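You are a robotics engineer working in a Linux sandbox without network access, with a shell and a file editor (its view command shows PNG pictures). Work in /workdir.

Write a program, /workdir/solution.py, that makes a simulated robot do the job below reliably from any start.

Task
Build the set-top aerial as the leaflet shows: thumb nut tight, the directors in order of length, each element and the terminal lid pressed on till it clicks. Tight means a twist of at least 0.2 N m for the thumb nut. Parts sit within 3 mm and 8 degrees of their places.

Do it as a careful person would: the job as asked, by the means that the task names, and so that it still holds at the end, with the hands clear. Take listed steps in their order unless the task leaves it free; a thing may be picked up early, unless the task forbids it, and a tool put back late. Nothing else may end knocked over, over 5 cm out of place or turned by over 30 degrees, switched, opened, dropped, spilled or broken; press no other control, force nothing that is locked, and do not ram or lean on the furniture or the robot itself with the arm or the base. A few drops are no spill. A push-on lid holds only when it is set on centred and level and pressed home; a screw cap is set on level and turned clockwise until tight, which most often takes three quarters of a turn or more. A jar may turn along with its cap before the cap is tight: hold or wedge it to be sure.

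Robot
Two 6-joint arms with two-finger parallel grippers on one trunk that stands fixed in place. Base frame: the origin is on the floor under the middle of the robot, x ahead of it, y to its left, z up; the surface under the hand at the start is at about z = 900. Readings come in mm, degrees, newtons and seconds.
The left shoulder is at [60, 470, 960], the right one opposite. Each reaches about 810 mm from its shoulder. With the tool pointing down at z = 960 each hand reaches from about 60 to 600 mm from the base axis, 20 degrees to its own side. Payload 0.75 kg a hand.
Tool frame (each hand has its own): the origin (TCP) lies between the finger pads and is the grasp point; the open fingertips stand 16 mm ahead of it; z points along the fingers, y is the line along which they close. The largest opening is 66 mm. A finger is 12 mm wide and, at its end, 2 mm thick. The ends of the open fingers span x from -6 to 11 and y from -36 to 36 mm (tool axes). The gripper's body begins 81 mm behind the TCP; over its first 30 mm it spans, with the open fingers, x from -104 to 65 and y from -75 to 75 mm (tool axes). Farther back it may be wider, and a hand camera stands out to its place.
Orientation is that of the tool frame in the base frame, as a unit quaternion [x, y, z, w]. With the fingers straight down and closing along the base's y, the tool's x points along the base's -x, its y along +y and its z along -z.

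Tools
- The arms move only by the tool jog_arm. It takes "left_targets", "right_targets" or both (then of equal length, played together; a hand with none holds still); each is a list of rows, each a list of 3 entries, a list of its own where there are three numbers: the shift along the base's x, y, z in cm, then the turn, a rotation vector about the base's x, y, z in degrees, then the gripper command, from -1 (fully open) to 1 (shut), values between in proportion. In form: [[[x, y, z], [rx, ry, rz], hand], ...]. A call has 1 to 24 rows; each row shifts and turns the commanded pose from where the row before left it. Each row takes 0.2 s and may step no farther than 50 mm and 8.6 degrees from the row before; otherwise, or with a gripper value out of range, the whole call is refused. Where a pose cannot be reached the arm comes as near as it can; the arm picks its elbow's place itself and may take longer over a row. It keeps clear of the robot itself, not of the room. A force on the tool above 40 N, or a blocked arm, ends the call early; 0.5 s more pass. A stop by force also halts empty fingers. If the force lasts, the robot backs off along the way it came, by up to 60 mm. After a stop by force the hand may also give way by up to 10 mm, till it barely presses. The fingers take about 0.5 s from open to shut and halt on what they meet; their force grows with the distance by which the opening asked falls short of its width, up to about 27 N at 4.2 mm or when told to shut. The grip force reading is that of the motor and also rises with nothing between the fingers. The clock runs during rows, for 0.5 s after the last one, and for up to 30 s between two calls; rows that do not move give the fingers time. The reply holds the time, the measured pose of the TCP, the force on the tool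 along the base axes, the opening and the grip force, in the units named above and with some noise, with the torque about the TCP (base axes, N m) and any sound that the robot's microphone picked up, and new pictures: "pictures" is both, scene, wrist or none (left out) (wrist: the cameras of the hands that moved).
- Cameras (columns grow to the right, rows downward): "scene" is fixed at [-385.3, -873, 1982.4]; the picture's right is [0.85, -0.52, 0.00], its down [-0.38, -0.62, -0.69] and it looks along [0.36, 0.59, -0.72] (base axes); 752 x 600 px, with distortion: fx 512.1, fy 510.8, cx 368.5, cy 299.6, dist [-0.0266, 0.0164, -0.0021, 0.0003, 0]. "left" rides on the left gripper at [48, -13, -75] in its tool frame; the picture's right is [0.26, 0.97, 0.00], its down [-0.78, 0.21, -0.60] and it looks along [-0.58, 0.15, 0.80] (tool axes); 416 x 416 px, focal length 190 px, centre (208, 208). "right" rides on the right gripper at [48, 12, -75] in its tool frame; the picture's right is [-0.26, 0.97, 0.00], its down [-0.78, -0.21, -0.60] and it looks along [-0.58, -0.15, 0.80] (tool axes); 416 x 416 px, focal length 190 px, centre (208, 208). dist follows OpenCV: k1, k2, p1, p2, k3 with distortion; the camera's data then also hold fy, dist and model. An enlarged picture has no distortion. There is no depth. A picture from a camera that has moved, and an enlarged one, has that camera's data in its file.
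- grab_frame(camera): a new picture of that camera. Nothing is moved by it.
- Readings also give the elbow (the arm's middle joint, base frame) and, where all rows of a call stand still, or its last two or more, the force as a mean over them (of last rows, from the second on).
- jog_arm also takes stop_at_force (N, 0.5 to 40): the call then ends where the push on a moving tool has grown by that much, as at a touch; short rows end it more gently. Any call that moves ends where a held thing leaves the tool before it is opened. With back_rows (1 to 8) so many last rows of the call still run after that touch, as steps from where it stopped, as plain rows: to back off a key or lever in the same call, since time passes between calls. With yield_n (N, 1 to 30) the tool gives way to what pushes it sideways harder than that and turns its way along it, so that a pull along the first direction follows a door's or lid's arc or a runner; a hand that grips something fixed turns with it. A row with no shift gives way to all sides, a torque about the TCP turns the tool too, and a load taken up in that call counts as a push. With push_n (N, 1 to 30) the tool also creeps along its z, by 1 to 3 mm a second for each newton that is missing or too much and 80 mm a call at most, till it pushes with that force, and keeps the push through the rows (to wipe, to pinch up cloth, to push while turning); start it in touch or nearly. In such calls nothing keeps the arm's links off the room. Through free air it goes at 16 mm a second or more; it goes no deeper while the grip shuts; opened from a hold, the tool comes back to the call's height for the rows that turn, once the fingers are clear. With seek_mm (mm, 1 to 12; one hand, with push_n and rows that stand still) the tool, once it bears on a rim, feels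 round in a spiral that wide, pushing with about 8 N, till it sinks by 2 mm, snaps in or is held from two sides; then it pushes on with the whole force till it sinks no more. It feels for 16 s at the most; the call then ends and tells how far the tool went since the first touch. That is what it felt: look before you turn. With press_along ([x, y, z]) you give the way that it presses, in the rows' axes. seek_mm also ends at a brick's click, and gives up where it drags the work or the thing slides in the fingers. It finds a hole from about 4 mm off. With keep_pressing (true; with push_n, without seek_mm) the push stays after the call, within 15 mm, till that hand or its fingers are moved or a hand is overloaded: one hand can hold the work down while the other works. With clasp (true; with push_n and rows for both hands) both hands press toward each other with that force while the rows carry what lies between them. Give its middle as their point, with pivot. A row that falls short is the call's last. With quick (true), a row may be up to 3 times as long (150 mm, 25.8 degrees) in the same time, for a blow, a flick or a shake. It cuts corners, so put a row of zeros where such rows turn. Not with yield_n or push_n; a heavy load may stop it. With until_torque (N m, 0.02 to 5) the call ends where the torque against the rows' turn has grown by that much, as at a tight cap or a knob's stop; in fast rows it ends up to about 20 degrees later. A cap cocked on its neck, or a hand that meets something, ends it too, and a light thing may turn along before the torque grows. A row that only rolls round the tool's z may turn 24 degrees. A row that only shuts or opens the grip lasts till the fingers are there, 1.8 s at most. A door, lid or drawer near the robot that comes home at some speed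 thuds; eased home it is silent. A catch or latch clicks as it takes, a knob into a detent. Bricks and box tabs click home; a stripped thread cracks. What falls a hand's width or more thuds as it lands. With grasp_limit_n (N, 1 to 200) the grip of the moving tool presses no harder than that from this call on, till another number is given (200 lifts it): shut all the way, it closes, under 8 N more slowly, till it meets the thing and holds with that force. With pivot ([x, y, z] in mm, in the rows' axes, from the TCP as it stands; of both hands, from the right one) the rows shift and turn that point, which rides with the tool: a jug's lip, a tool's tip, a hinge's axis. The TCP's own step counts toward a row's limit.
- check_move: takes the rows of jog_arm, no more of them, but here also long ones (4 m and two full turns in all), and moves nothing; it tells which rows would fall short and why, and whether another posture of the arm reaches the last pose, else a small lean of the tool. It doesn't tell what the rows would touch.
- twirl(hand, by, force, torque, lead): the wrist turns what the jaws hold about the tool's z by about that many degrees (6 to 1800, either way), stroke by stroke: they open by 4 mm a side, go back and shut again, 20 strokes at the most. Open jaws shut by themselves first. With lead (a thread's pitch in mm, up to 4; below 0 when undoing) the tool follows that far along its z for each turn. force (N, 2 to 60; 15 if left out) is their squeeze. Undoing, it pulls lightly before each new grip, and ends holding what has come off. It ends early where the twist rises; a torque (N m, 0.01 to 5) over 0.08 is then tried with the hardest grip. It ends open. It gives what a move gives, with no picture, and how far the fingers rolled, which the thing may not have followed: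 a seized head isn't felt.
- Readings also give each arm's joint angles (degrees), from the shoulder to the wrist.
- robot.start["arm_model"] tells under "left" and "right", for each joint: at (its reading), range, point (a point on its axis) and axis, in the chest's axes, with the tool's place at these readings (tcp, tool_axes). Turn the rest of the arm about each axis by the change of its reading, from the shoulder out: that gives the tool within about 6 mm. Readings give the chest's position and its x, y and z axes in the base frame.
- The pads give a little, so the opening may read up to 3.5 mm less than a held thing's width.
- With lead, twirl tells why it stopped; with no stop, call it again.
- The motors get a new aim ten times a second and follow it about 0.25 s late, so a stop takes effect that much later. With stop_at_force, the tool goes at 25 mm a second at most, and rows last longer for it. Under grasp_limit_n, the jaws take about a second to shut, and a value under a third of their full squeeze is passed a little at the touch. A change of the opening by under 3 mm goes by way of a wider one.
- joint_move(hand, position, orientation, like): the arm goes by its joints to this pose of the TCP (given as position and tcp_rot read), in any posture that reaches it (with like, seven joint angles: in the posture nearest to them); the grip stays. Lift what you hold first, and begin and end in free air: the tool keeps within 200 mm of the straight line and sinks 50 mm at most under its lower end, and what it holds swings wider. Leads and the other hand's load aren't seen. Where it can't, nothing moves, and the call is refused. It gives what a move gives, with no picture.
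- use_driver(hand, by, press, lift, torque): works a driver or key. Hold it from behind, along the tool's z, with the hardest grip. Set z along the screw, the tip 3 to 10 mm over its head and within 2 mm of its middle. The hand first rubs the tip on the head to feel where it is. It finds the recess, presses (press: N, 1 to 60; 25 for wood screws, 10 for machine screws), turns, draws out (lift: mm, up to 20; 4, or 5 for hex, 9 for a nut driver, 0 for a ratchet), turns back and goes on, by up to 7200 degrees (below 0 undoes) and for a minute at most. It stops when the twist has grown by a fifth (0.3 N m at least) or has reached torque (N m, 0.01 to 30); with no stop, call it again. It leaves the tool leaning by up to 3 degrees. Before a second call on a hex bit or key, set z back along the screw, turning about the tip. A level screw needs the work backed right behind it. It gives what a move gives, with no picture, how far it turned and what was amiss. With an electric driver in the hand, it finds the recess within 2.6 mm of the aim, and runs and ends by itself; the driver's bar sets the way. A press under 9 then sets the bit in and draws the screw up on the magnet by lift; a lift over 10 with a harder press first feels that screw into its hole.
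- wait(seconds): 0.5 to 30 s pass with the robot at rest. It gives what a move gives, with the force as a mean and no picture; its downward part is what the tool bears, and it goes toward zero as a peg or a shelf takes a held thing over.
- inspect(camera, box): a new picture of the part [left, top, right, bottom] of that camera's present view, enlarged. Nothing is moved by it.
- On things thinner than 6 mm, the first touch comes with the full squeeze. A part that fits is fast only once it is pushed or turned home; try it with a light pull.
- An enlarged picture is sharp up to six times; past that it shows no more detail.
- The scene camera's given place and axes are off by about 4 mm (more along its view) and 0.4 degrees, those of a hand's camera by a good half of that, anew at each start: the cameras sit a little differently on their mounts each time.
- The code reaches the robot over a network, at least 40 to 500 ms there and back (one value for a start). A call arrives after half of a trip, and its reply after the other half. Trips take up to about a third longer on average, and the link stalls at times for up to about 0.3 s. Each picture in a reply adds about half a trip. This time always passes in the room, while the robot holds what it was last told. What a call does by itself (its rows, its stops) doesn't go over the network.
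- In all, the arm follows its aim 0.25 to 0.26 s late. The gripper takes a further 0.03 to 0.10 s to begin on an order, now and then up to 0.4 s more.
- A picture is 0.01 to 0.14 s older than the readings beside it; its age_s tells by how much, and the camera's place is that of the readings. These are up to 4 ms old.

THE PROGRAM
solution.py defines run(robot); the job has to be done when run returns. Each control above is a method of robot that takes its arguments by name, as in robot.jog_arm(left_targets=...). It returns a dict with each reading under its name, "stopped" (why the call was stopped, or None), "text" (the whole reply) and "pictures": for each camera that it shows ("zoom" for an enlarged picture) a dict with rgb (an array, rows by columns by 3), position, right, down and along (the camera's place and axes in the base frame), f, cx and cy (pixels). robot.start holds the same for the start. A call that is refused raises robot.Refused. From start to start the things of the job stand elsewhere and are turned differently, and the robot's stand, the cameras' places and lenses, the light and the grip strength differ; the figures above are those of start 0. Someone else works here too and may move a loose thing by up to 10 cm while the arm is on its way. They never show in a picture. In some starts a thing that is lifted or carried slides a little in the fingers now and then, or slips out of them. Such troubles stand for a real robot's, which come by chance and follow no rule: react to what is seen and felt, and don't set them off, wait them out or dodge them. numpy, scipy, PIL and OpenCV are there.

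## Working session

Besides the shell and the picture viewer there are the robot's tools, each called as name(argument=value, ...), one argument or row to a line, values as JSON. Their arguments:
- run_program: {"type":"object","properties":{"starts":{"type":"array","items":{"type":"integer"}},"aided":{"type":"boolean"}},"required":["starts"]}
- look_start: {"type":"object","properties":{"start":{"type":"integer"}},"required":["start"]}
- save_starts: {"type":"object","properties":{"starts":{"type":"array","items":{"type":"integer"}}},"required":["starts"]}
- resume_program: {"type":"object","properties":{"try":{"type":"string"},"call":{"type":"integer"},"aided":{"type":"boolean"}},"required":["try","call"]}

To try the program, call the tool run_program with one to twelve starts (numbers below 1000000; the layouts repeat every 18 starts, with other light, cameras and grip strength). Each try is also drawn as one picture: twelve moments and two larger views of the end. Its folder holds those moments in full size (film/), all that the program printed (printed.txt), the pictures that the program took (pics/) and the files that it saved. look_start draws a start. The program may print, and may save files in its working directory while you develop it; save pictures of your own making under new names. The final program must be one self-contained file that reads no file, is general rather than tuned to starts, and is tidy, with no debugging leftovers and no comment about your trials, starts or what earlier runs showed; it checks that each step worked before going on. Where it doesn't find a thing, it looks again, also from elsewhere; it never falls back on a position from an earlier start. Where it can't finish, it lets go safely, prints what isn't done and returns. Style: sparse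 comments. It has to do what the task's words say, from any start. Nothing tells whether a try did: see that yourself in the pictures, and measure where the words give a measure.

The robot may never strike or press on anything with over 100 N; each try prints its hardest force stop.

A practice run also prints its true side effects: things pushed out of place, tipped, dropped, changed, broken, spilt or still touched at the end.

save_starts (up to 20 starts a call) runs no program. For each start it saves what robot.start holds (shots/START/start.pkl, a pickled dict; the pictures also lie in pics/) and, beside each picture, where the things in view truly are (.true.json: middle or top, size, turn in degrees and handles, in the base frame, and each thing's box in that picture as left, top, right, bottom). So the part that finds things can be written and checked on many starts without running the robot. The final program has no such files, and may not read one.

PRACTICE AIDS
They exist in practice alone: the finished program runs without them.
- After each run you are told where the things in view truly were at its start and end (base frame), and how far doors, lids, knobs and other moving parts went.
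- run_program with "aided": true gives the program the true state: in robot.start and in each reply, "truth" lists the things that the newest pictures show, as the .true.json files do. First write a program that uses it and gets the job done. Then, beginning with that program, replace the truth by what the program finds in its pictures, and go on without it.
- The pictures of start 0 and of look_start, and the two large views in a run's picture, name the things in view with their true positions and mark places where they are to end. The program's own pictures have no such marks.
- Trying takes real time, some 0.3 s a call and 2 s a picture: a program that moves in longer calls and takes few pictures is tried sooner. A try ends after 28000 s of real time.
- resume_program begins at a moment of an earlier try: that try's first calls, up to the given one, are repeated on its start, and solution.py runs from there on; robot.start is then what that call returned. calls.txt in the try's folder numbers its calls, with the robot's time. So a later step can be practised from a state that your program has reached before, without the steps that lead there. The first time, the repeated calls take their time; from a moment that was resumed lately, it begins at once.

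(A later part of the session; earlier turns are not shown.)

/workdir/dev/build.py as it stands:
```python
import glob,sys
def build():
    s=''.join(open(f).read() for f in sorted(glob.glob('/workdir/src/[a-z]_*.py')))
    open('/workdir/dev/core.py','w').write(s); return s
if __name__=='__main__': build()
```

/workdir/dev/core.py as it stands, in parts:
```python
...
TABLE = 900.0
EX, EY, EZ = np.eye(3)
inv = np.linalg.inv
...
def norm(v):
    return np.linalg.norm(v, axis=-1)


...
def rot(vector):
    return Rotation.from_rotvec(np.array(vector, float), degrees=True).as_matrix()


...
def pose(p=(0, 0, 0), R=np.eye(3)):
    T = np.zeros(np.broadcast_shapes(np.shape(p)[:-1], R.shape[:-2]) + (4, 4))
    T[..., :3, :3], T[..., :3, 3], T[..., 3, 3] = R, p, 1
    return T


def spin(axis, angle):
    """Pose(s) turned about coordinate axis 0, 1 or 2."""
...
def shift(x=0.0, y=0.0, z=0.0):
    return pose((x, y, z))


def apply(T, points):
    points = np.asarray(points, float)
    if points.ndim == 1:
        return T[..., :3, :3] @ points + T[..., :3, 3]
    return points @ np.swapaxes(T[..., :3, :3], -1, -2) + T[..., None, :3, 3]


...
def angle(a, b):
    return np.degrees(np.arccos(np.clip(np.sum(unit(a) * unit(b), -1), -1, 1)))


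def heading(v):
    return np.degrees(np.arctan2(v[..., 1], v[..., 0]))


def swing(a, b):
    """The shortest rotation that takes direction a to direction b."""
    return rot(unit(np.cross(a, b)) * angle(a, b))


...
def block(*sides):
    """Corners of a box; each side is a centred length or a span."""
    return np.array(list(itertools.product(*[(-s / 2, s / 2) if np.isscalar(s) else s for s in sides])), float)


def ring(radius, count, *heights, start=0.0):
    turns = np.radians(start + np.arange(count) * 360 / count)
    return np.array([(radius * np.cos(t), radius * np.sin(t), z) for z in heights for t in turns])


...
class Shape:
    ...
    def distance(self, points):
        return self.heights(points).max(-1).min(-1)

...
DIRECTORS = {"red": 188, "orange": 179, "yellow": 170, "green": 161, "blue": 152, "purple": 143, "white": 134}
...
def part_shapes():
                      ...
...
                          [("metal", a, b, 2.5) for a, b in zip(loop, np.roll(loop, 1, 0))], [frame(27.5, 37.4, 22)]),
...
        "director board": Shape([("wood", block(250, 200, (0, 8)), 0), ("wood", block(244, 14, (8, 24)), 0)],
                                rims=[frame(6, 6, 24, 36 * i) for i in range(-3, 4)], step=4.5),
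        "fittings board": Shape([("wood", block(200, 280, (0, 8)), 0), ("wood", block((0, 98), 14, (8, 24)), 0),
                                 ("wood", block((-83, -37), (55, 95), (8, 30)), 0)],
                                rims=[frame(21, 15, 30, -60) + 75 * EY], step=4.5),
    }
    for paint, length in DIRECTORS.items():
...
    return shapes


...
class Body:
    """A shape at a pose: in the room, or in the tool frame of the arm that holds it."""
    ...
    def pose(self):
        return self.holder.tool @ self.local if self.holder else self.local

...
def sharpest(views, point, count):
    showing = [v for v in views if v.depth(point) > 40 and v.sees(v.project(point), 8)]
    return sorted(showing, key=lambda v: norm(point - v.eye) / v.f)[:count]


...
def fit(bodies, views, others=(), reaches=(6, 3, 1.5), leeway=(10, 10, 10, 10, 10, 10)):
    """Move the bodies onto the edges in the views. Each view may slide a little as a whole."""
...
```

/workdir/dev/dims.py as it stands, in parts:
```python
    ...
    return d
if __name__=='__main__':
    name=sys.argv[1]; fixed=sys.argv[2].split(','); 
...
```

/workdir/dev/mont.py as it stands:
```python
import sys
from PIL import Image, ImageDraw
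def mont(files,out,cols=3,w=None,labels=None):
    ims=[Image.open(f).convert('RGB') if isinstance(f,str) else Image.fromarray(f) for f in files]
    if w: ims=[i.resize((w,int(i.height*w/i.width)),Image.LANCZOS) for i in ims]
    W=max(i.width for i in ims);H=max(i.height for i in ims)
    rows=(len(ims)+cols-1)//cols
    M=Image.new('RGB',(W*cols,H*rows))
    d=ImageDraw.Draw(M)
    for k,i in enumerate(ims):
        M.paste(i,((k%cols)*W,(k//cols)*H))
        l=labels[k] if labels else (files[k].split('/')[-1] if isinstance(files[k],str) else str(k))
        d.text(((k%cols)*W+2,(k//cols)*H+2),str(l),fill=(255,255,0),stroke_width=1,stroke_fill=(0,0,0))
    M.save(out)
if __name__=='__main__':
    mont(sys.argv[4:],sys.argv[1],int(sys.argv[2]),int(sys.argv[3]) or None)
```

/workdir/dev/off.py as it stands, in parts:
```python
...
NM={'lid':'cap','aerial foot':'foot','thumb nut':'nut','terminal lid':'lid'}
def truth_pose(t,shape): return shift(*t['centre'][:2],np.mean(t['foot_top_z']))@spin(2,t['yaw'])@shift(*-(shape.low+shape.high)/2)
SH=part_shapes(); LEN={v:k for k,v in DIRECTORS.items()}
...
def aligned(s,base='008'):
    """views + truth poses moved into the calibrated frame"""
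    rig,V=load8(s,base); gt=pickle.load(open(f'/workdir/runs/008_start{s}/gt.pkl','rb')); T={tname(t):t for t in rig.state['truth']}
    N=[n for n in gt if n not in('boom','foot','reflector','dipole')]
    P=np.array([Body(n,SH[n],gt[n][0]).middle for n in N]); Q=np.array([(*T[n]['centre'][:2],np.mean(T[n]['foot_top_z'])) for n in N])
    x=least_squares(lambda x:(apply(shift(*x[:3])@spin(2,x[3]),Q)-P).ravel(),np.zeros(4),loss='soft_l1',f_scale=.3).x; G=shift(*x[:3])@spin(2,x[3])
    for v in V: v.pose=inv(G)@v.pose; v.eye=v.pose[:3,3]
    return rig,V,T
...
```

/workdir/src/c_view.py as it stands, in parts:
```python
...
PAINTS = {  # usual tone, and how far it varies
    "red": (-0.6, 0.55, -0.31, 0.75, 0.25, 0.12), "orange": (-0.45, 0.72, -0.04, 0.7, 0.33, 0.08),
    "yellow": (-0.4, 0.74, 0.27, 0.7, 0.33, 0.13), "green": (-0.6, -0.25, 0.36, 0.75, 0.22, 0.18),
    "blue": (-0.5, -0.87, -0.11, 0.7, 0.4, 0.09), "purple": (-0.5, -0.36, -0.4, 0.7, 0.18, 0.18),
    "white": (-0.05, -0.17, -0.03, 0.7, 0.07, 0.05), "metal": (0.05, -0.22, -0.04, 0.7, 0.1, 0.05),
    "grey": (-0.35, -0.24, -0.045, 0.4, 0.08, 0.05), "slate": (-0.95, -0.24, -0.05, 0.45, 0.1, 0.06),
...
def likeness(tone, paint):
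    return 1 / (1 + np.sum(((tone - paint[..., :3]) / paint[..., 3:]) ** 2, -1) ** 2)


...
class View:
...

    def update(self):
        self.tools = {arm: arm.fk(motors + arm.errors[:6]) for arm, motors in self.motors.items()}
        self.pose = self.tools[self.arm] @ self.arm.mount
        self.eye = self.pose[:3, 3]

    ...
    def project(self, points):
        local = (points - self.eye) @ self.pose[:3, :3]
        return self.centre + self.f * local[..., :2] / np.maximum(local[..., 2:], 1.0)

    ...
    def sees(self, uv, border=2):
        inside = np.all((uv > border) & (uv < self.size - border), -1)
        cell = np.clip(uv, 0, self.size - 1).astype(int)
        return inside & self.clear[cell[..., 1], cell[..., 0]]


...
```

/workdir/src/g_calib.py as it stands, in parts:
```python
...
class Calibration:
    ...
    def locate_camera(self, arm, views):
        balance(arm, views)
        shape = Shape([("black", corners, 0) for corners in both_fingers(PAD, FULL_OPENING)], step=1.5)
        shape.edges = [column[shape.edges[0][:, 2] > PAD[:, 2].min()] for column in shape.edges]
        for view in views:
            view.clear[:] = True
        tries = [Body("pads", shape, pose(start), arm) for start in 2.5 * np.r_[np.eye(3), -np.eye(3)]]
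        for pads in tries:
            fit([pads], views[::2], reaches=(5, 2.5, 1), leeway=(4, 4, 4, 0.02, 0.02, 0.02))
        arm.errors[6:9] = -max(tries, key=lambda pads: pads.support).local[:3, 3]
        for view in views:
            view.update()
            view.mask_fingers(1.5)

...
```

```bash
cd /workdir; python - <<'E'
s=open('src/g_calib.py').read()
s=s.replace("for start in 2.5 * np.r_[np.eye(3), -np.eye(3)]]","for start in [*block(5, 5, 5), *ring(5, 4, 0)]]")
open('src/g_calib.py','w').write(s)
E
cat > src/h_find.py <<'E'


# ---------------------------------------------------------------- finding parts

WORK_LOW, WORK_HIGH = np.array([190, -830, TABLE + 3]), np.array([740, 830, TABLE + 112])
MARKS = {  # the patch of paint that gives a part away: paint, place, size
    "foot": ("slate", (0, 0, 8), 100), "director board": ("wood", (0, 0, 6), 170),
    "fittings board": ("wood", (0, 0, 6), 170), "boom": ("red", (-228, 0, 8), 10),
    "reflector": ("black", (0, 0, 30), 18), "dipole": ("white", (0, 0, 13), 30),
    **{paint: (paint, (0, 0, 6), 18) for paint in DIRECTORS},
    "nut": ("brass", (0, 0, 10), 20), "mast": ("black", (0, 0, 95), 24), "lid": ("grey", (0, 0, 5), 30)}
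FIXTURES = ("foot", "director board", "fittings board")


def resting_ups(name):
    """The directions of a part that can point up when it lies about."""
    if name in FIXTURES:
        return [EZ]
    return {"boom": [EZ, EY, -EY], "mast": [EZ, EX + 0.17 * EZ, EY + 0.06 * EZ], "nut": [EZ, -EZ, EX, EX + EZ],
            "lid": [EZ, -EZ, EX, EY], "reflector": [EZ, EX, EX + EZ]}.get(name, [EZ, -EZ, EX, EX + EZ])


def standing(up):
    return spin(0, 180) if up[2] < -0.99 else pose(R=swing(up, EZ))


class Votes:
    """For each place in a box of the room: how well the views agree that it has a given paint."""

    def __init__(self, views, paints, low, high, step):
        self.paints, self.low, self.step = np.array(paints, np.float32), low, step
        self.grid = np.stack(np.meshgrid(*map(np.arange, low, high, [step] * 3), indexing="ij"), -1)
        places = self.grid.reshape(-1, 3)
        total, count = np.zeros((len(places), len(paints)), np.float32), np.full(len(places), 0.15)
        for view in views:
            rough = self.grid[:, :, 0].reshape(-1, 3)
            uv, slack = view.project(rough), view.f * (high[2] - low[2]) / 200
            near = np.all((uv > -slack) & (uv < view.size + slack), -1) & (norm(rough - view.eye) < 620)
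            index = np.nonzero(np.repeat(near, self.grid.shape[2]))[0]
            uv = view.project(places[index])
            seen = view.sees(uv)
            index, (u, v) = index[seen], uv[seen].astype(int).T
            weight = np.minimum(view.f / norm(places[index] - view.eye), 1).astype(np.float32) ** 2
            total[index] += weight[:, None] * view.likeness(self.paints)[v, u]
            count[index] += weight
        self.shares = (total / count[:, None]).reshape(self.grid.shape[:3] + (-1,))

    def channel(self, paints):
        return norm(np.asarray(paints)[..., None, :] - self.paints).argmin(-1)

    def read(self, points, channel):
        cell = np.clip((points - self.low) / self.step + 0.5, 0, np.array(self.grid.shape[:3]) - 1).astype(int)
        return self.shares[cell[..., 0], cell[..., 1], cell[..., 2], channel]

    def patches(self, paint, size):
        """Middles of patches of about this size, the clearest first."""
        share, blur = self.shares[..., self.channel(PAINTS[paint])] ** 2, size / 4 / self.step
        share = share[:, :, :2] if size > 60 else share
        share = (ndimage.gaussian_filter(share, (blur, blur, 0.5), mode="constant")
                 - 0.8 * ndimage.gaussian_filter(share, (3 * blur, 3 * blur, 0.5), mode="constant"))
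        peaks = (share == ndimage.maximum_filter(share, 5)) & (share > 0.004)
        return self.grid[peaks][np.argsort(-share[peaks])]


def guesses(body, mark, views, chance):
    """Poses that explain the paints round a mark, the best one for each way the part may lie."""
    shape, (_, anchor, size) = body.shape, MARKS[body.name]
    radius = norm(shape.corners - anchor).max() + size / 4 + 8
    step = np.clip(radius / 40, 2, 5)
    low = np.r_[mark[:2] - radius, TABLE + 1]
    high = np.r_[mark[:2] + radius, mark[2] + min(radius, 10 + shape.high[2] - anchor[2]) + 12]
    votes = Votes(views, np.unique(shape.paints, axis=0), low, high, step)
    channel = votes.channel(shape.paints)
    odds = 1 / np.sqrt(np.bincount(channel)[channel]) * np.where(size > 60, 1.03 - np.abs(shape.normals[:, 2]), 1)
    pick = chance.choice(len(channel), 160, p=odds / odds.sum())
    skin, normals, channel = shape.skin[pick] - anchor, shape.normals[pick], channel[pick]
    gyration = np.sqrt(np.mean(norm(skin) ** 2) - np.mean(skin ** 2, 0))
    free = np.array([0, 0, 1]) if body.name in FIXTURES else np.ones(3)

    def merit(T):
        inner = apply(T, skin - normals * (1.8 + size / 50))
        outer = apply(T, skin + normals * (3.5 + size / 50))
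        sunk = np.maximum(TABLE - inner[..., 2].min(-1), 0)
        return np.mean(votes.read(inner, channel) - 0.7 * votes.read(outer, channel), -1) - 0.02 * sunk

    found = []
    for up in resting_ups(body.name):
        start = np.r_[mark[:2], TABLE + anchor[2]] if body.name in FIXTURES else mark
        T = pose(start) @ spin(2, np.arange(0, 360, 1.5)) @ standing(up)
        for spread in (9, 7, 5, 4, 3, 2, 1.5, 1):
            T = np.repeat(T[np.argsort(-merit(T))[:2 + int(spread * 2)]], 16, 0)
            noise = chance.normal(size=(len(T), 6)) * spread * (np.arange(len(T)) % 16 > 0)[:, None]
            T = T @ pose(noise[:, :3] * (0.3 + size / 150) * (1, 1, free[0]),
                         rot(np.degrees(noise[:, 3:] / np.maximum(gyration, 25)) * free))
        score = merit(T)
        found.append((score.max(), T[score.argmax()] @ shift(*-np.array(anchor))))
    return found


def identify(body, marks, views, others, chance, enough=0.95):
    """The best fit of the body at any of the marks, or None."""
    best = None
    for mark in marks:
        showing = sharpest(views, mark, 7)
        if body.shape.high.max() > 110:
            showing += [v for v in views if v.f < 250 and v not in showing and norm(v.eye - mark) < 700]
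        options = guesses(body, mark, showing, chance) if len(showing) > 1 else []
        for merit, where in options:
            if merit < max(0.1, 0.6 * max(m for m, _ in options), 0.6 * best.merit if best else 0):
                continue
            for turn in (0, 180) if body.name == "fittings board" else (0,):
                guess = Body(body.name, body.shape, where @ spin(2, turn))
                fit([guess], sharpest(views, guess.middle, 8 if body.shape.high.max() > 110 else 4), others)
                lowest = apply(guess.local, body.shape.corners)[:, 2].min() - TABLE
                guess.merit = merit
                guess.score = (guess.support + 0.7 * merit + 0.02 * (guess.local[2, 2] > 0.9)
                               - 0.03 * max(-2 - lowest, lowest - 26, 0))
                if best is None or guess.score > best.score:
                    best = guess
        if best and best.score > enough:
            break
    return best
E
python - <<'E'
s=open('/workdir/src/c_view.py').read()
s=s.replace('''    def update(self):''','''    def likeness(self, paints):
        self.tone(self.centre)
        tone = self.tones[0] - self.arm.table_tone
        for paint in map(tuple, paints):
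            if paint not in self.tones:
                error = cv2.transform(tone, np.c_[np.eye(3), np.negative(paint[:3])] / np.array(paint[3:])[:, None])
                self.tones[paint] = (1 / (1 + cv2.transform(error * error, np.ones((1, 3))) ** 2)).astype(np.float16)
        return np.stack([self.tones[tuple(paint)] for paint in paints], -1)

    def update(self):''')
open('/workdir/src/c_view.py','w').write(s)
E
cat > dev/t_find.py <<'E'
from off import *
def cmp(b,t,G=np.eye(4)):
    c=apply(G,np.array([*t['centre'][:2],np.mean(t['foot_top_z'])])); e=norm(b.middle-c); til=abs(angle(b.local[:3,2],EZ)-t['tilt'])
    yaw=abs((heading(b.local[:3,0])-t['yaw']+90)%180-90) if t['tilt']<60 and b.name!='nut' else 0
    if b.name in('boom','fittings board'): yaw=abs((heading(b.local[:3,0])-t['yaw']+180)%360-180)
    return e,til,yaw
if __name__=='__main__':
  for s in map(int,sys.argv[1:]):
    rig,V,T=aligned(s); V=[v for v in V if v.f<200]; t0=time.time(); chance=np.random.default_rng(0)
    votes=Votes(V,[PAINTS[p] for p in {m[0] for m in MARKS.values()}],WORK_LOW,WORK_HIGH,6); out=[f'{s} votes {time.time()-t0:.1f}s']; B=[]
    for n,(paint,anchor,size) in MARKS.items():
        marks=votes.patches(paint,size)[:60]
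        for o in B:
            if 'board' not in o.name or 'board' in n: marks=marks[o.shape.distance(apply(inv(o.local),marks))>3]
        b=identify(Body(n,SH[n]),marks[:6],V,B,chance)
        if b is None: out.append(f'**{n} none'); continue
        B.append(b)
        if n in T:
            e=cmp(b,T[n]); bad=e[0]>4 or max(e[1:])>10
            out.append(f'{"**" if bad else ""}{n[:4]} {b.support:.2f}/{b.merit:.2f}'.replace('0.','.')+(f' {np.round(e)} rank {np.argmin(norm(marks-T[n]["centre"]))}' if bad else ''))
    print(*out,f'{time.time()-t0:.0f}s',flush=True)
E
export OMP_NUM_THREADS=1; time (python dev/t_find.py 0 1 2 3 4 5 > tmp/c1.txt 2>&1 & python dev/t_find.py 6 7 8 10 13 16 > tmp/c2.txt 2>&1; wait); cat tmp/c1.txt tmp/c2.txt
```

```text
Traceback (most recent call last):
  File "/workdir/dev/t_find.py", line 12, in <module>
    marks=votes.patches(paint,size)[:60]
          ~~~~~~~~~~~~~^^^^^^^^^^^^
  File "/workdir/dev/core.py", line 835, in patches
    return self.grid[peaks][np.argsort(-share[peaks])]
           ~~~~~~~~~^^^^^^^
IndexError: boolean index did not match indexed array along axis 2; size of axis is 19 but size of corresponding boolean axis is 2
Traceback (most recent call last):
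  File "/workdir/dev/t_find.py", line 12, in <module>
    marks=votes.patches(paint,size)[:60]
          ~~~~~~~~~~~~~^^^^^^^^^^^^
  File "/workdir/dev/core.py", line 835, in patches
    return self.grid[peaks][np.argsort(-share[peaks])]
           ~~~~~~~~~^^^^^^^
IndexError: boolean index did not match indexed array along axis 2; size of axis is 19 but size of corresponding boolean axis is 2
real	0m2.078s
user	0m3.472s
sys	0m0.447s
```

```bash
cd /workdir; ls; wc -l src/*.py dev/*.py; cat src/a_geom.py src/b_arm.py
```

```text
dev
pics
runs
shots
solution.py
src
start0
tmp
   122 src/a_geom.py
   136 src/b_arm.py
   103 src/c_view.py
    95 src/d_shape.py
    48 src/e_parts.py
   139 src/f_fit.py
   130 src/g_calib.py
   122 src/h_find.py
    32 dev/anch.py
    69 dev/ba0.py
    55 dev/base0.py
     5 dev/build.py
    28 dev/cad.py
    43 dev/cal0.py
    25 dev/col.py
   895 dev/core.py
    49 dev/dims.py
    17 dev/gt.py
    19 dev/lay.py
    16 dev/mont.py
    64 dev/off.py
    25 dev/rec.py
    11 dev/t1.py
    13 dev/t2.py
    21 dev/t_cal.py
    21 dev/t_find.py
  2303 total
"""Builds the set-top aerial with two arms.

The arms calibrate themselves from their hand cameras, every part is located by fitting
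its shape to pictures, and each fitting is watched and checked before the next one.
Units: mm, degrees, newtons.
"""
import functools
import itertools

import cv2
import numpy as np
from scipy import ndimage
from scipy.optimize import least_squares
from scipy.spatial import ConvexHull, cKDTree
from scipy.spatial.transform import Rotation

TABLE = 900.0
EX, EY, EZ = np.eye(3)
inv = np.linalg.inv


# ---------------------------------------------------------------- geometry

def norm(v):
    return np.linalg.norm(v, axis=-1)


def unit(v):
    v = np.asarray(v, float)
    return v / np.maximum(norm(v), 1e-9)[..., None]


def rot(vector):
    return Rotation.from_rotvec(np.array(vector, float), degrees=True).as_matrix()


def rotvec(R):
    return Rotation.from_matrix(R[..., :3, :3]).as_rotvec(degrees=True)


def pose(p=(0, 0, 0), R=np.eye(3)):
    T = np.zeros(np.broadcast_shapes(np.shape(p)[:-1], R.shape[:-2]) + (4, 4))
    T[..., :3, :3], T[..., :3, 3], T[..., 3, 3] = R, p, 1
    return T


def spin(axis, angle):
    """Pose(s) turned about coordinate axis 0, 1 or 2."""
    c, s = np.cos(np.radians(angle)), np.sin(np.radians(angle))
    T = np.zeros(np.shape(angle) + (4, 4)) + np.eye(4)
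    i, j = (axis + 1) % 3, (axis + 2) % 3
    T[..., i, i], T[..., i, j], T[..., j, i], T[..., j, j] = c, -s, s, c
    return T


def shift(x=0.0, y=0.0, z=0.0):
    return pose((x, y, z))


def apply(T, points):
    points = np.asarray(points, float)
    if points.ndim == 1:
        return T[..., :3, :3] @ points + T[..., :3, 3]
    return points @ np.swapaxes(T[..., :3, :3], -1, -2) + T[..., None, :3, 3]


def nudged(T, step):
    return pose(T[:3, 3] + step[..., :3], rot(step[..., 3:]) @ T[:3, :3])


def offset(A, B):
    """Shift and turn, in the parent's axes, that lead from pose B to pose A."""
    turn = rotvec(A[..., :3, :3] @ np.swapaxes(B[..., :3, :3], -1, -2))
    return np.concatenate([A[..., :3, 3] - B[..., :3, 3], turn], -1)


def angle(a, b):
    return np.degrees(np.arccos(np.clip(np.sum(unit(a) * unit(b), -1), -1, 1)))


def heading(v):
    return np.degrees(np.arctan2(v[..., 1], v[..., 0]))


def swing(a, b):
    """The shortest rotation that takes direction a to direction b."""
    return rot(unit(np.cross(a, b)) * angle(a, b))


def levelled(T, height):
    return pose((*T[:2, 3], height), swing(T[:3, 2], EZ) @ T[:3, :3])


# ---------------------------------------------------------------- kinematics

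UPPER_ARM, FOREARM, HAND_LENGTH = (60.0, 0.0, 300.0), 300.0, 199.8


def forward(q, shoulder, side):
    """Poses of the elbow, the wrist and the tool."""
    q = np.asarray(q, float)
    elbow = pose(shoulder) @ spin(2, -side * q[..., 0]) @ spin(1, q[..., 1]) @ pose(UPPER_ARM)
    wrist = elbow @ spin(1, q[..., 2]) @ shift(z=FOREARM) @ spin(2, -side * q[..., 3])
    tool = wrist @ spin(1, q[..., 4]) @ spin(2, -side * q[..., 5]) @ shift(z=HAND_LENGTH)
    return elbow, wrist, tool


def inverse(T, shoulder, side):
    """Joint angles for tool pose(s); NaN where the arm is too short."""
    w = T[..., :3, 3] - HAND_LENGTH * T[..., :3, 2] - shoulder
    upper = norm(UPPER_ARM)
    kink = np.degrees(np.arctan2(UPPER_ARM[0], UPPER_ARM[2]))
    c = (np.sum(w * w, -1) - upper ** 2 - FOREARM ** 2) / (2 * upper * FOREARM)
    bend = np.arccos(np.where(np.abs(c) <= 1, c, np.nan))
    lean = np.degrees(np.arctan2(norm(w[..., :2]), w[..., 2])
                      - np.arctan2(FOREARM * np.sin(bend), upper + FOREARM * np.cos(bend)))
    yaw, bend = heading(w), np.degrees(bend)
    M = spin(1, -lean - bend) @ spin(2, -yaw) @ T
    roll = heading(M[..., :2, 2])
    pitch = np.degrees(np.arccos(np.clip(M[..., 2, 2], -1, 1)))
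    twist = np.degrees(np.arctan2(M[..., 2, 1], -M[..., 2, 0]))
    return np.stack([-side * yaw, lean - kink, bend + kink, -side * roll, pitch, -side * twist], -1)


JOINT_LOW = np.array([-100, -70, 20, -120, 12, -168])
JOINT_HIGH = np.array([100, 66, 165, 120, 120, 168])
FULL_OPENING = 66.0


class Trouble(Exception):
    """A step did not go as it should."""


def fingers_down(yaw=0.0, pitch=0.0, roll=0.0):
    return spin(2, yaw) @ spin(1, 180 + np.asarray(pitch)) @ spin(0, roll)


class Arm:
    """One arm. Poses are true ones: the readings corrected by the calibration."""

    def __init__(self, rig, name):
        self.rig, self.name, self.side = rig, name, 1 if name == "left" else -1
        start = rig.state
        model = start["arm_model"][name]
        chest = np.round(start["chest position"])
        self.given_shoulder = chest + model["point"][1]
        tool = pose(chest + model["tcp"], Rotation.from_matrix(np.transpose(model["tool_axes"])).as_matrix())
        self.given_mount = inv(tool) @ camera_pose(start["pictures"][name])
        self.errors = np.zeros(15)      # joint offsets, the camera's shift and turn, the shoulder's shift
        self.slack = np.zeros(6)        # where each joint lies in its friction band, -1 to 1
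        self.opening = FULL_OPENING
        self.held = None
        self.table_tone = np.zeros(3, np.float32)

    @property
    def shoulder(self):
        return self.given_shoulder + self.errors[12:]

    def fk(self, q):
        return forward(q, self.shoulder, self.side)[2]

    def ik(self, T):
        return inverse(T, self.shoulder, self.side)

    def reading(self, key):
        return np.array(self.rig.state[f"{self.name}_{key}"], float)

    @property
    def motors(self):
        read = pose(self.reading("position"), Rotation.from_quat(self.reading("tcp_rot")).as_matrix())
        return inverse(read, self.given_shoulder, self.side)

    @property
    def q(self):
        return self.motors + self.errors[:6]

    @property
    def tool(self):
        return self.fk(self.q)

    @property
    def mount(self):
        return pose(self.errors[6:9], rot(self.errors[9:12])) @ self.given_mount

    @property
    def width(self):
        return float(self.reading("width"))

    def margin(self, T):
        """Degrees left to the nearest joint limit; negative out of reach."""
        q = self.ik(T) - self.errors[:6]
        return np.nan_to_num(np.minimum(q - JOINT_LOW, JOINT_HIGH - q).min(-1), nan=-99)

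    def friction(self, q):
        reach = norm(forward(q, self.shoulder, self.side)[1][:2, 3] - self.shoulder[:2])
        return np.array([0.18, 0.27 + reach * 0.0011, 0.33, 0.1, 0.23, 0.08])

    def rows(self, path, shake=()):
        """Rows along a joint path, leading each joint by its friction. Shaking centres the joints."""
        last, before, slack, rows = self.fk(self.motors), self.q, self.slack, []
        steps = [(q, None) for q in path] + [(path[-1], s) for s in shake]
        for q, shaken in steps:
            slack = np.clip(slack + (q - before) / 0.1, -1, 1) if shaken is None else np.zeros(6) + shaken
            aim = self.fk(q - self.errors[:6] + self.friction(q) * (slack - self.slack))
            step = offset(aim, last)
            n = int(max(norm(step[:3]) / 49, norm(step[3:]) / 8.5)) + 1
            rows += [[list(step[:3] / 10 / n), list(step[3:] / n), 1 - 2 * self.opening / FULL_OPENING]] * n
            last, before = aim, q
        self.slack = np.clip(slack, -1, 1)
        return rows

    def line(self, goal, step=40.0, turn=7.0, start=None):
        start = self.tool if start is None else start
        way = offset(goal, start)
        n = int(max(norm(way[:3]) / step, norm(way[3:]) / turn)) + 1
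        return self.ik(nudged(start, way * np.arange(1, n + 1)[:, None] / n))

    def arc(self, goal, step=42.0, turn=7.5, start=None):
        """A joint path on which the wrist unwinds the long way round where it has to."""
        q0, q1 = self.q if start is None else self.ik(start), self.ik(goal)
        probe = self.fk(np.linspace(q0, q1, 13))
        way = offset(probe[1:], probe[:-1])
        n = int(max(norm(way[:, :3]).sum() / step, norm(way[:, 3:]).sum() / turn)) + 1
        return np.linspace(q0, q1, n + 1)[1:]

    def follow(self, path, shake=(), **options):
        return self.rig.play({self: self.rows(path, shake)}, **options)


def camera_pose(picture):
    axes = np.stack([picture["right"], picture["down"], picture["along"]], 1)
    return pose(picture["position"], Rotation.from_matrix(axes).as_matrix())


class Rig:
    """The link to the robot, with its latest readings."""

    def __init__(self, robot):
        self.robot, self.state = robot, dict(robot.start)
        self.arms = [Arm(self, "left"), Arm(self, "right")]
        self.sounds = []

    def other(self, arm):
        return self.arms[1 - self.arms.index(arm)]

    def call(self, control, **arguments):
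        reply = getattr(self.robot, control)(**arguments)
        self.state.update(reply)
        return reply

    def play(self, rows, **options):
        count = max(len(r) for r in rows.values())
        rows = {arm: r + [[[0, 0, 0], [0, 0, 0], r[-1][2]]] * (count - len(r)) for arm, r in rows.items()}
        for i in range(0, count, 24):
            reply = self.call("jog_arm", **{f"{a.name}_targets": r[i:i + 24] for a, r in rows.items()}, **options)
            if reply["stopped"]:
                break
        return reply
```

```bash
cd /workdir; cat src/c_view.py src/d_shape.py src/e_parts.py
```

```text
# ---------------------------------------------------------------- pictures

PAD = np.array([(-1.6, 0, 16), (8.6, 0, 16), (-12.8, 3.05, -15), (14.2, 3.05, -15), (0, 6, -15)])
FINGER = np.array([(-1.6, 0, 16), (8.6, 0, 16), (-1.6, 2, 16), (8.6, 2, 16)] + [
    (s * x, y, z) for s in (-1, 1) for x, y, z in [(21.5, 6.5, -50), (22, 26, -42), (22, 29, -55), (17, 8, -72), (17, 27, -72)]])
TONE_AXES = np.float32([(1 / 3, 1 / 3, 1 / 3), (1, 0, -1), (-0.5, 1, -0.5)])
PAINTS = {  # usual tone, and how far it varies
    "red": (-0.6, 0.55, -0.31, 0.75, 0.25, 0.12), "orange": (-0.45, 0.72, -0.04, 0.7, 0.33, 0.08),
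    "yellow": (-0.4, 0.74, 0.27, 0.7, 0.33, 0.13), "green": (-0.6, -0.25, 0.36, 0.75, 0.22, 0.18),
    "blue": (-0.5, -0.87, -0.11, 0.7, 0.4, 0.09), "purple": (-0.5, -0.36, -0.4, 0.7, 0.18, 0.18),
    "white": (-0.05, -0.17, -0.03, 0.7, 0.07, 0.05), "metal": (0.05, -0.22, -0.04, 0.7, 0.1, 0.05),
    "grey": (-0.35, -0.24, -0.045, 0.4, 0.08, 0.05), "slate": (-0.95, -0.24, -0.05, 0.45, 0.1, 0.06),
    "black": (-1.3, -0.19, -0.04, 0.6, 0.14, 0.06), "brass": (-0.35, 0.72, 0.21, 0.8, 0.35, 0.12),
    "tube": (-0.25, -0.08, -0.02, 0.5, 0.17, 0.05), "wood": (-0.2, 0.08, -0.01, 0.7, 0.12, 0.05)}


def contrast(a, b):
    return np.sqrt((a - b) ** 2 @ np.float32([1, 4, 4]))


def likeness(tone, paint):
    return 1 / (1 + np.sum(((tone - paint[..., :3]) / paint[..., 3:]) ** 2, -1) ** 2)


def both_fingers(corners, opening):
    return [(corners + (0, opening / 2, 0)) * (1, side, 1) for side in (-1, 1)]


class View:
    """A hand camera's picture. Its pose follows the arm's calibration."""

    def __init__(self, arm, picture):
        self.arm, self.rgb, self.f = arm, picture["rgb"], picture["f"]
        self.centre = np.array([picture["cx"], picture["cy"]])
        self.size = np.array(self.rgb.shape[1::-1])
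        self.motors = {a: a.motors for a in arm.rig.arms}
        self.motors[arm] = inverse(camera_pose(picture) @ inv(arm.given_mount), arm.given_shoulder, arm.side)
        self.widths = {a: a.width for a in arm.rig.arms}
        self.tones = {}
        self.update()
        self.mask_fingers(1.0 if arm.errors.any() else 4.0)

    def mask_fingers(self, margin):
        blocked = np.zeros(self.rgb.shape[:2], np.uint8)
        for corners in both_fingers(FINGER, self.widths[self.arm]):
            corners = (corners[:, None] + margin * np.r_[np.eye(3), -np.eye(3)]).reshape(-1, 3)
            self.paint(blocked, apply(self.tools[self.arm], corners))
        self.clear = blocked == 0

    def tone(self, uv, blur=0.5):
        """Logarithmic lightness, warmth and greenness, relative to the table's."""
        level = int(max(np.log2(blur) + 1, 0))
        if level not in self.tones:
            tone = np.log(self.rgb.astype(np.float32) + 25) @ TONE_AXES.T
            self.tones[level] = cv2.GaussianBlur(tone, (0, 0), 0.5 * 2 ** level)
        return sample(self.tones[level], uv) - self.arm.table_tone

    def likeness(self, paints):
        self.tone(self.centre)
        tone = self.tones[0] - self.arm.table_tone
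        for paint in map(tuple, paints):
            if paint not in self.tones:
                error = cv2.transform(tone, np.c_[np.eye(3), np.negative(paint[:3])] / np.array(paint[3:])[:, None])
                self.tones[paint] = (1 / (1 + cv2.transform(error * error, np.ones((1, 3))) ** 2)).astype(np.float16)
        return np.stack([self.tones[tuple(paint)] for paint in paints], -1)

    def update(self):
        self.tools = {arm: arm.fk(motors + arm.errors[:6]) for arm, motors in self.motors.items()}
        self.pose = self.tools[self.arm] @ self.arm.mount
        self.eye = self.pose[:3, 3]

    def depth(self, points):
        return (points - self.eye) @ self.pose[:3, 2]

    def project(self, points):
        local = (points - self.eye) @ self.pose[:3, :3]
        return self.centre + self.f * local[..., :2] / np.maximum(local[..., 2:], 1.0)

    def local_rays(self, uv):
        xy = (uv - self.centre) / self.f
        return unit(np.concatenate([xy, np.ones_like(xy[..., :1])], -1))

    def rays(self, uv):
        return self.local_rays(uv) @ self.pose[:3, :3].T

    def paint(self, mask, points, value=1):
        outline = cv2.convexHull(np.clip(self.project(points) - 0.5, -3e4, 3e4).astype(np.float32))
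        cv2.fillConvexPoly(mask, np.round(outline * 4).astype(np.int32), value, shift=2)

    def sees(self, uv, border=2):
        inside = np.all((uv > border) & (uv < self.size - border), -1)
        cell = np.clip(uv, 0, self.size - 1).astype(int)
        return inside & self.clear[cell[..., 1], cell[..., 0]]


def sample(image, uv):
    """Bilinear reading of an image at continuous picture coordinates."""
    flat = (uv.reshape(-1, 2) - 0.5).astype(np.float32)
    grid = np.resize(flat, (len(flat) // 1024 + 1, 1024, 2))
    values = cv2.remap(image, grid, None, cv2.INTER_LINEAR, borderMode=cv2.BORDER_REPLICATE)
    return values.reshape((-1,) + image.shape[2:])[:len(flat)].reshape(uv.shape[:-1] + image.shape[2:])


# ---------------------------------------------------------------- shapes

CONTOUR, RIM, ROD, CREASE = 1.0, 0.9, 0.7, 0.4


def block(*sides):
    """Corners of a box; each side is a centred length or a span."""
    return np.array(list(itertools.product(*[(-s / 2, s / 2) if np.isscalar(s) else s for s in sides])), float)


def ring(radius, count, *heights, start=0.0):
    turns = np.radians(start + np.arange(count) * 360 / count)
    return np.array([(radius * np.cos(t), radius * np.sin(t), z) for z in heights for t in turns])


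def frame(width, depth, z, x=0.0):
    return np.array([(x + i * width / 2, j * depth / 2, z) for i, j in ((1, 1), (-1, 1), (-1, -1), (1, -1))])


def between(a, b, step):
    count = max(1, int(norm(b - a) / step + 0.47))
    return a + (b - a) * (np.arange(count)[:, None] + 0.5) / count


class Shape:
    """Convex solids (paint, corners, edge rounding), rods (paint, end, end, radius) and level rims of holes."""

    def __init__(self, solids, rods=(), rims=(), step=2.5):
        self.step, self.planes, self.corners, edges, skin = step, [], [], [], []
        for paint, corners, rounding in solids:
            hull = self.add_solid(paint, corners, skin)
            normals, creases = hull.equations[:, :3], {}
            for face, neighbours in enumerate(hull.neighbors):
                for other in neighbours[normals[neighbours] @ normals[face] < 0.995]:
                    creases[tuple(np.intersect1d(hull.simplices[face], hull.simplices[other]))] = normals[[face, other]]
            for (i, j), (m, n) in sorted(creases.items()):
                inset = rounding * (m + n) / (1 + m @ n)
                edges += [(p - inset, unit(corners[j] - corners[i]), m, n, rounding, PAINTS[paint])
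                          for p in between(corners[i], corners[j], step)]
        for paint, a, b, radius in rods:
            a, b = np.array(a, float), np.array(b, float)
            section = ring(radius, 8, 0) @ swing(EZ, b - a).T
            self.add_solid(paint, np.r_[a + section, b + section], skin)
            edges += [(p, unit(b - a), 0 * a, 0 * a, radius, PAINTS[paint]) for p in between(a, b, 1.5 * step)]
        for rim in rims:
            edges += [(p, unit(b - a), EZ, EZ, 0, PAINTS[solids[0][0]])
                      for a, b in zip(rim, np.roll(rim, 1, 0)) for p in between(a, b, 2)]
        self.planes, self.corners = np.array(self.planes), np.concatenate(self.corners)
        edges = [np.array(column, float) for column in zip(*edges)]
        self.edges = self.uncovered(edges, edges[4])
        self.skin, self.normals, self.paints = self.uncovered([np.concatenate(column) for column in zip(*skin)])
        self.low, self.high = self.corners.min(0), self.corners.max(0)

    def add_solid(self, paint, corners, skin):
        hull, chance = ConvexHull(corners), np.random.default_rng(0)
        self.planes.append(np.resize(np.unique(hull.equations.round(5) + 0, axis=0), (26, 4)))
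        self.corners.append(corners)
        triangles = corners[hull.simplices]
        areas = np.cumsum(norm(np.cross(triangles[:, 1] - triangles[:, 0], triangles[:, 2] - triangles[:, 0]))) / 2
        faces = np.searchsorted(areas, np.arange(0, areas[-1], 1.5 * self.step ** 2))
        points = np.einsum("nk,nki->ni", chance.dirichlet((1, 1, 1), len(faces)), triangles[faces])
        skin.append((points + 0.1 * hull.equations[faces, :3], hull.equations[faces, :3], [PAINTS[paint]] * len(faces)))
        return hull

    def uncovered(self, columns, depth=0):
        free = self.distance(columns[0]) > -0.05 - depth
        return [column[free] for column in columns]

    def heights(self, points):
        flat = self.planes.reshape(-1, 4)
        return (points @ flat[:, :3].T + flat[:, 3]).reshape(points.shape[:-1] + self.planes.shape[:2])

    def distance(self, points):
        return self.heights(points).max(-1).min(-1)

    def hides(self, points, eye, grow=-0.5):
        """Which lines of sight from the eye to the points cross the shape."""
        start, end = self.heights(points) - grow, self.heights(eye) - grow
        cut = start / (start - end + 1e-9)
        enter = np.where(start > 0, np.where(end > 0, 2, cut), 0).max(-1)
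        return (enter < np.where((end > 0) & (start <= 0), cut, 1).min(-1)).any(-1)

    def outline(self, eye):
        """Edge points as seen from the eye(s), their directions, and their kinds, which are also their weights."""
        points, along, m, n, radius, _ = self.edges
        sight = unit(eye[..., None, :] - points)
        a, b, bend = np.sum(m * sight, -1), np.sum(n * sight, -1), np.sum(m * n, -1)
        across = unit(np.cross(along, sight))
        outward = np.where(np.sum(across * (m + n), -1) < 0, -1, 1)[..., None]
        kind = np.select([norm(m) + 0 * a == 0, a * b <= 0, np.minimum(a, b) < 0.2, bend > 0.999, bend < 0.75],
                         [ROD, CONTOUR, 0, RIM, CREASE])
        bulge = np.select([kind[..., None] == ROD, kind[..., None] == CONTOUR], [sight, across * outward], unit(m + n))
        return points + radius[:, None] * bulge, along * outward, kind


# ---------------------------------------------------------------- the parts

STUD_HOLE = -50.0
DIRECTORS = {"red": 188, "orange": 179, "yellow": 170, "green": 161, "blue": 152, "purple": 143, "white": 134}
HOLES = dict(zip(["reflector", "dipole", *DIRECTORS], (-210, -148, -92, -8, 36, 80, 124, 168, 211)))


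def cheeks(paint, length=18, root=0.0, tip=-7.5):
    section = [(7.9, root), (11.9, root), (11.9, tip), (9.6, tip), (7.9, tip + 0.22 * (root - tip))]
    return [(paint, np.array([(x * length / 2, s * y, z) for x in (-1, 1) for y, z in section]), 0) for s in (-1, 1)]


def element(paint, height, solids, rods, rims=()):
    saddle = [(paint, block(18, 23.8, (0, height)), 1), *cheeks(paint)]
    return Shape(saddle + solids, [(paint, (0, 0, -9), (0, 0, 1), 2.25), *rods], rims)


def part_shapes():
    plate = np.array([p + (i * 98.4, j * 30.4, 0) for i in (-1, 1) for j in (-1, 1) for p in ring(31, 16, 2, 11.8)
                      if min(p[0] * i, p[1] * j) > -0.1])
    bend = np.array([(11 * np.cos(t), 101.5 + 11 * np.sin(t), 8.2) for t in np.linspace(0, np.pi, 5)])
    loop = np.r_[bend, bend * (-1, -1, 1)]
    shapes = {
        "foot": Shape([("slate", plate, 0), ("black", block(37.9, 31.8, (11.8, 46)), 0)],
                      rims=[frame(25.5, 19.6, 46)], step=4),
        "mast": Shape([("tube", block(19.6, 13.6, (0, 89)), 0), ("black", block(39.7, 23.8, (88, 94.7)), 0),
                       *cheeks("black", 39.7, 94.7, 103)], [("metal", (0, 0, 94), (0, 0, 126), 3)]),
        "boom": Shape([("metal", block(449, 15, (0, 15)), 0), ("red", block((-231.7, -224.5), 15, (0, 15)), 0),
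                       ("black", block((224.5, 231.7), 15, (0, 15)), 0)],
                      rims=[frame(9, 9, 15, STUD_HOLE)] + [frame(7.8, 7.8, 15, x) for x in HOLES.values()], step=4),
        "nut": Shape([("brass", ring(12.85, 12, 5.3, 15), 0), ("brass", ring(7.5, 12, 0, 6), 0)],
                     rims=[ring(3.5, 12, 15)], step=2),
        "reflector": element("black", 14, [("black", block(11.8, 17.6, (2, 70)), 1)],
                             [("metal", (0, -130, z), (0, 130, z), 3) for z in (7.3, 35.5, 63)]),
        "dipole": element("white", 6, [("white", block(32, 42, (4.6, 22)), 0)],
                          [("metal", a, b, 2.5) for a, b in zip(loop, np.roll(loop, 1, 0))], [frame(27.5, 37.4, 22)]),
        "lid": Shape([("grey", block(33.8, 43.8, (0, 10)), 1.5), ("grey", block(27, 36.5, (-6, 1)), 0)]),
        "director board": Shape([("wood", block(250, 200, (0, 8)), 0), ("wood", block(244, 14, (8, 24)), 0)],
                                rims=[frame(6, 6, 24, 36 * i) for i in range(-3, 4)], step=4.5),
        "fittings board": Shape([("wood", block(200, 280, (0, 8)), 0), ("wood", block((0, 98), 14, (8, 24)), 0),
                                 ("wood", block((-83, -37), (55, 95), (8, 30)), 0)],
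                                rims=[frame(21, 15, 30, -60) + 75 * EY], step=4.5),
    }
    for paint, length in DIRECTORS.items():
        shapes[paint] = element(paint, 14, [], [("metal", (0, -length / 2, 7), (0, length / 2, 7), 2.5)])
    return shapes
```

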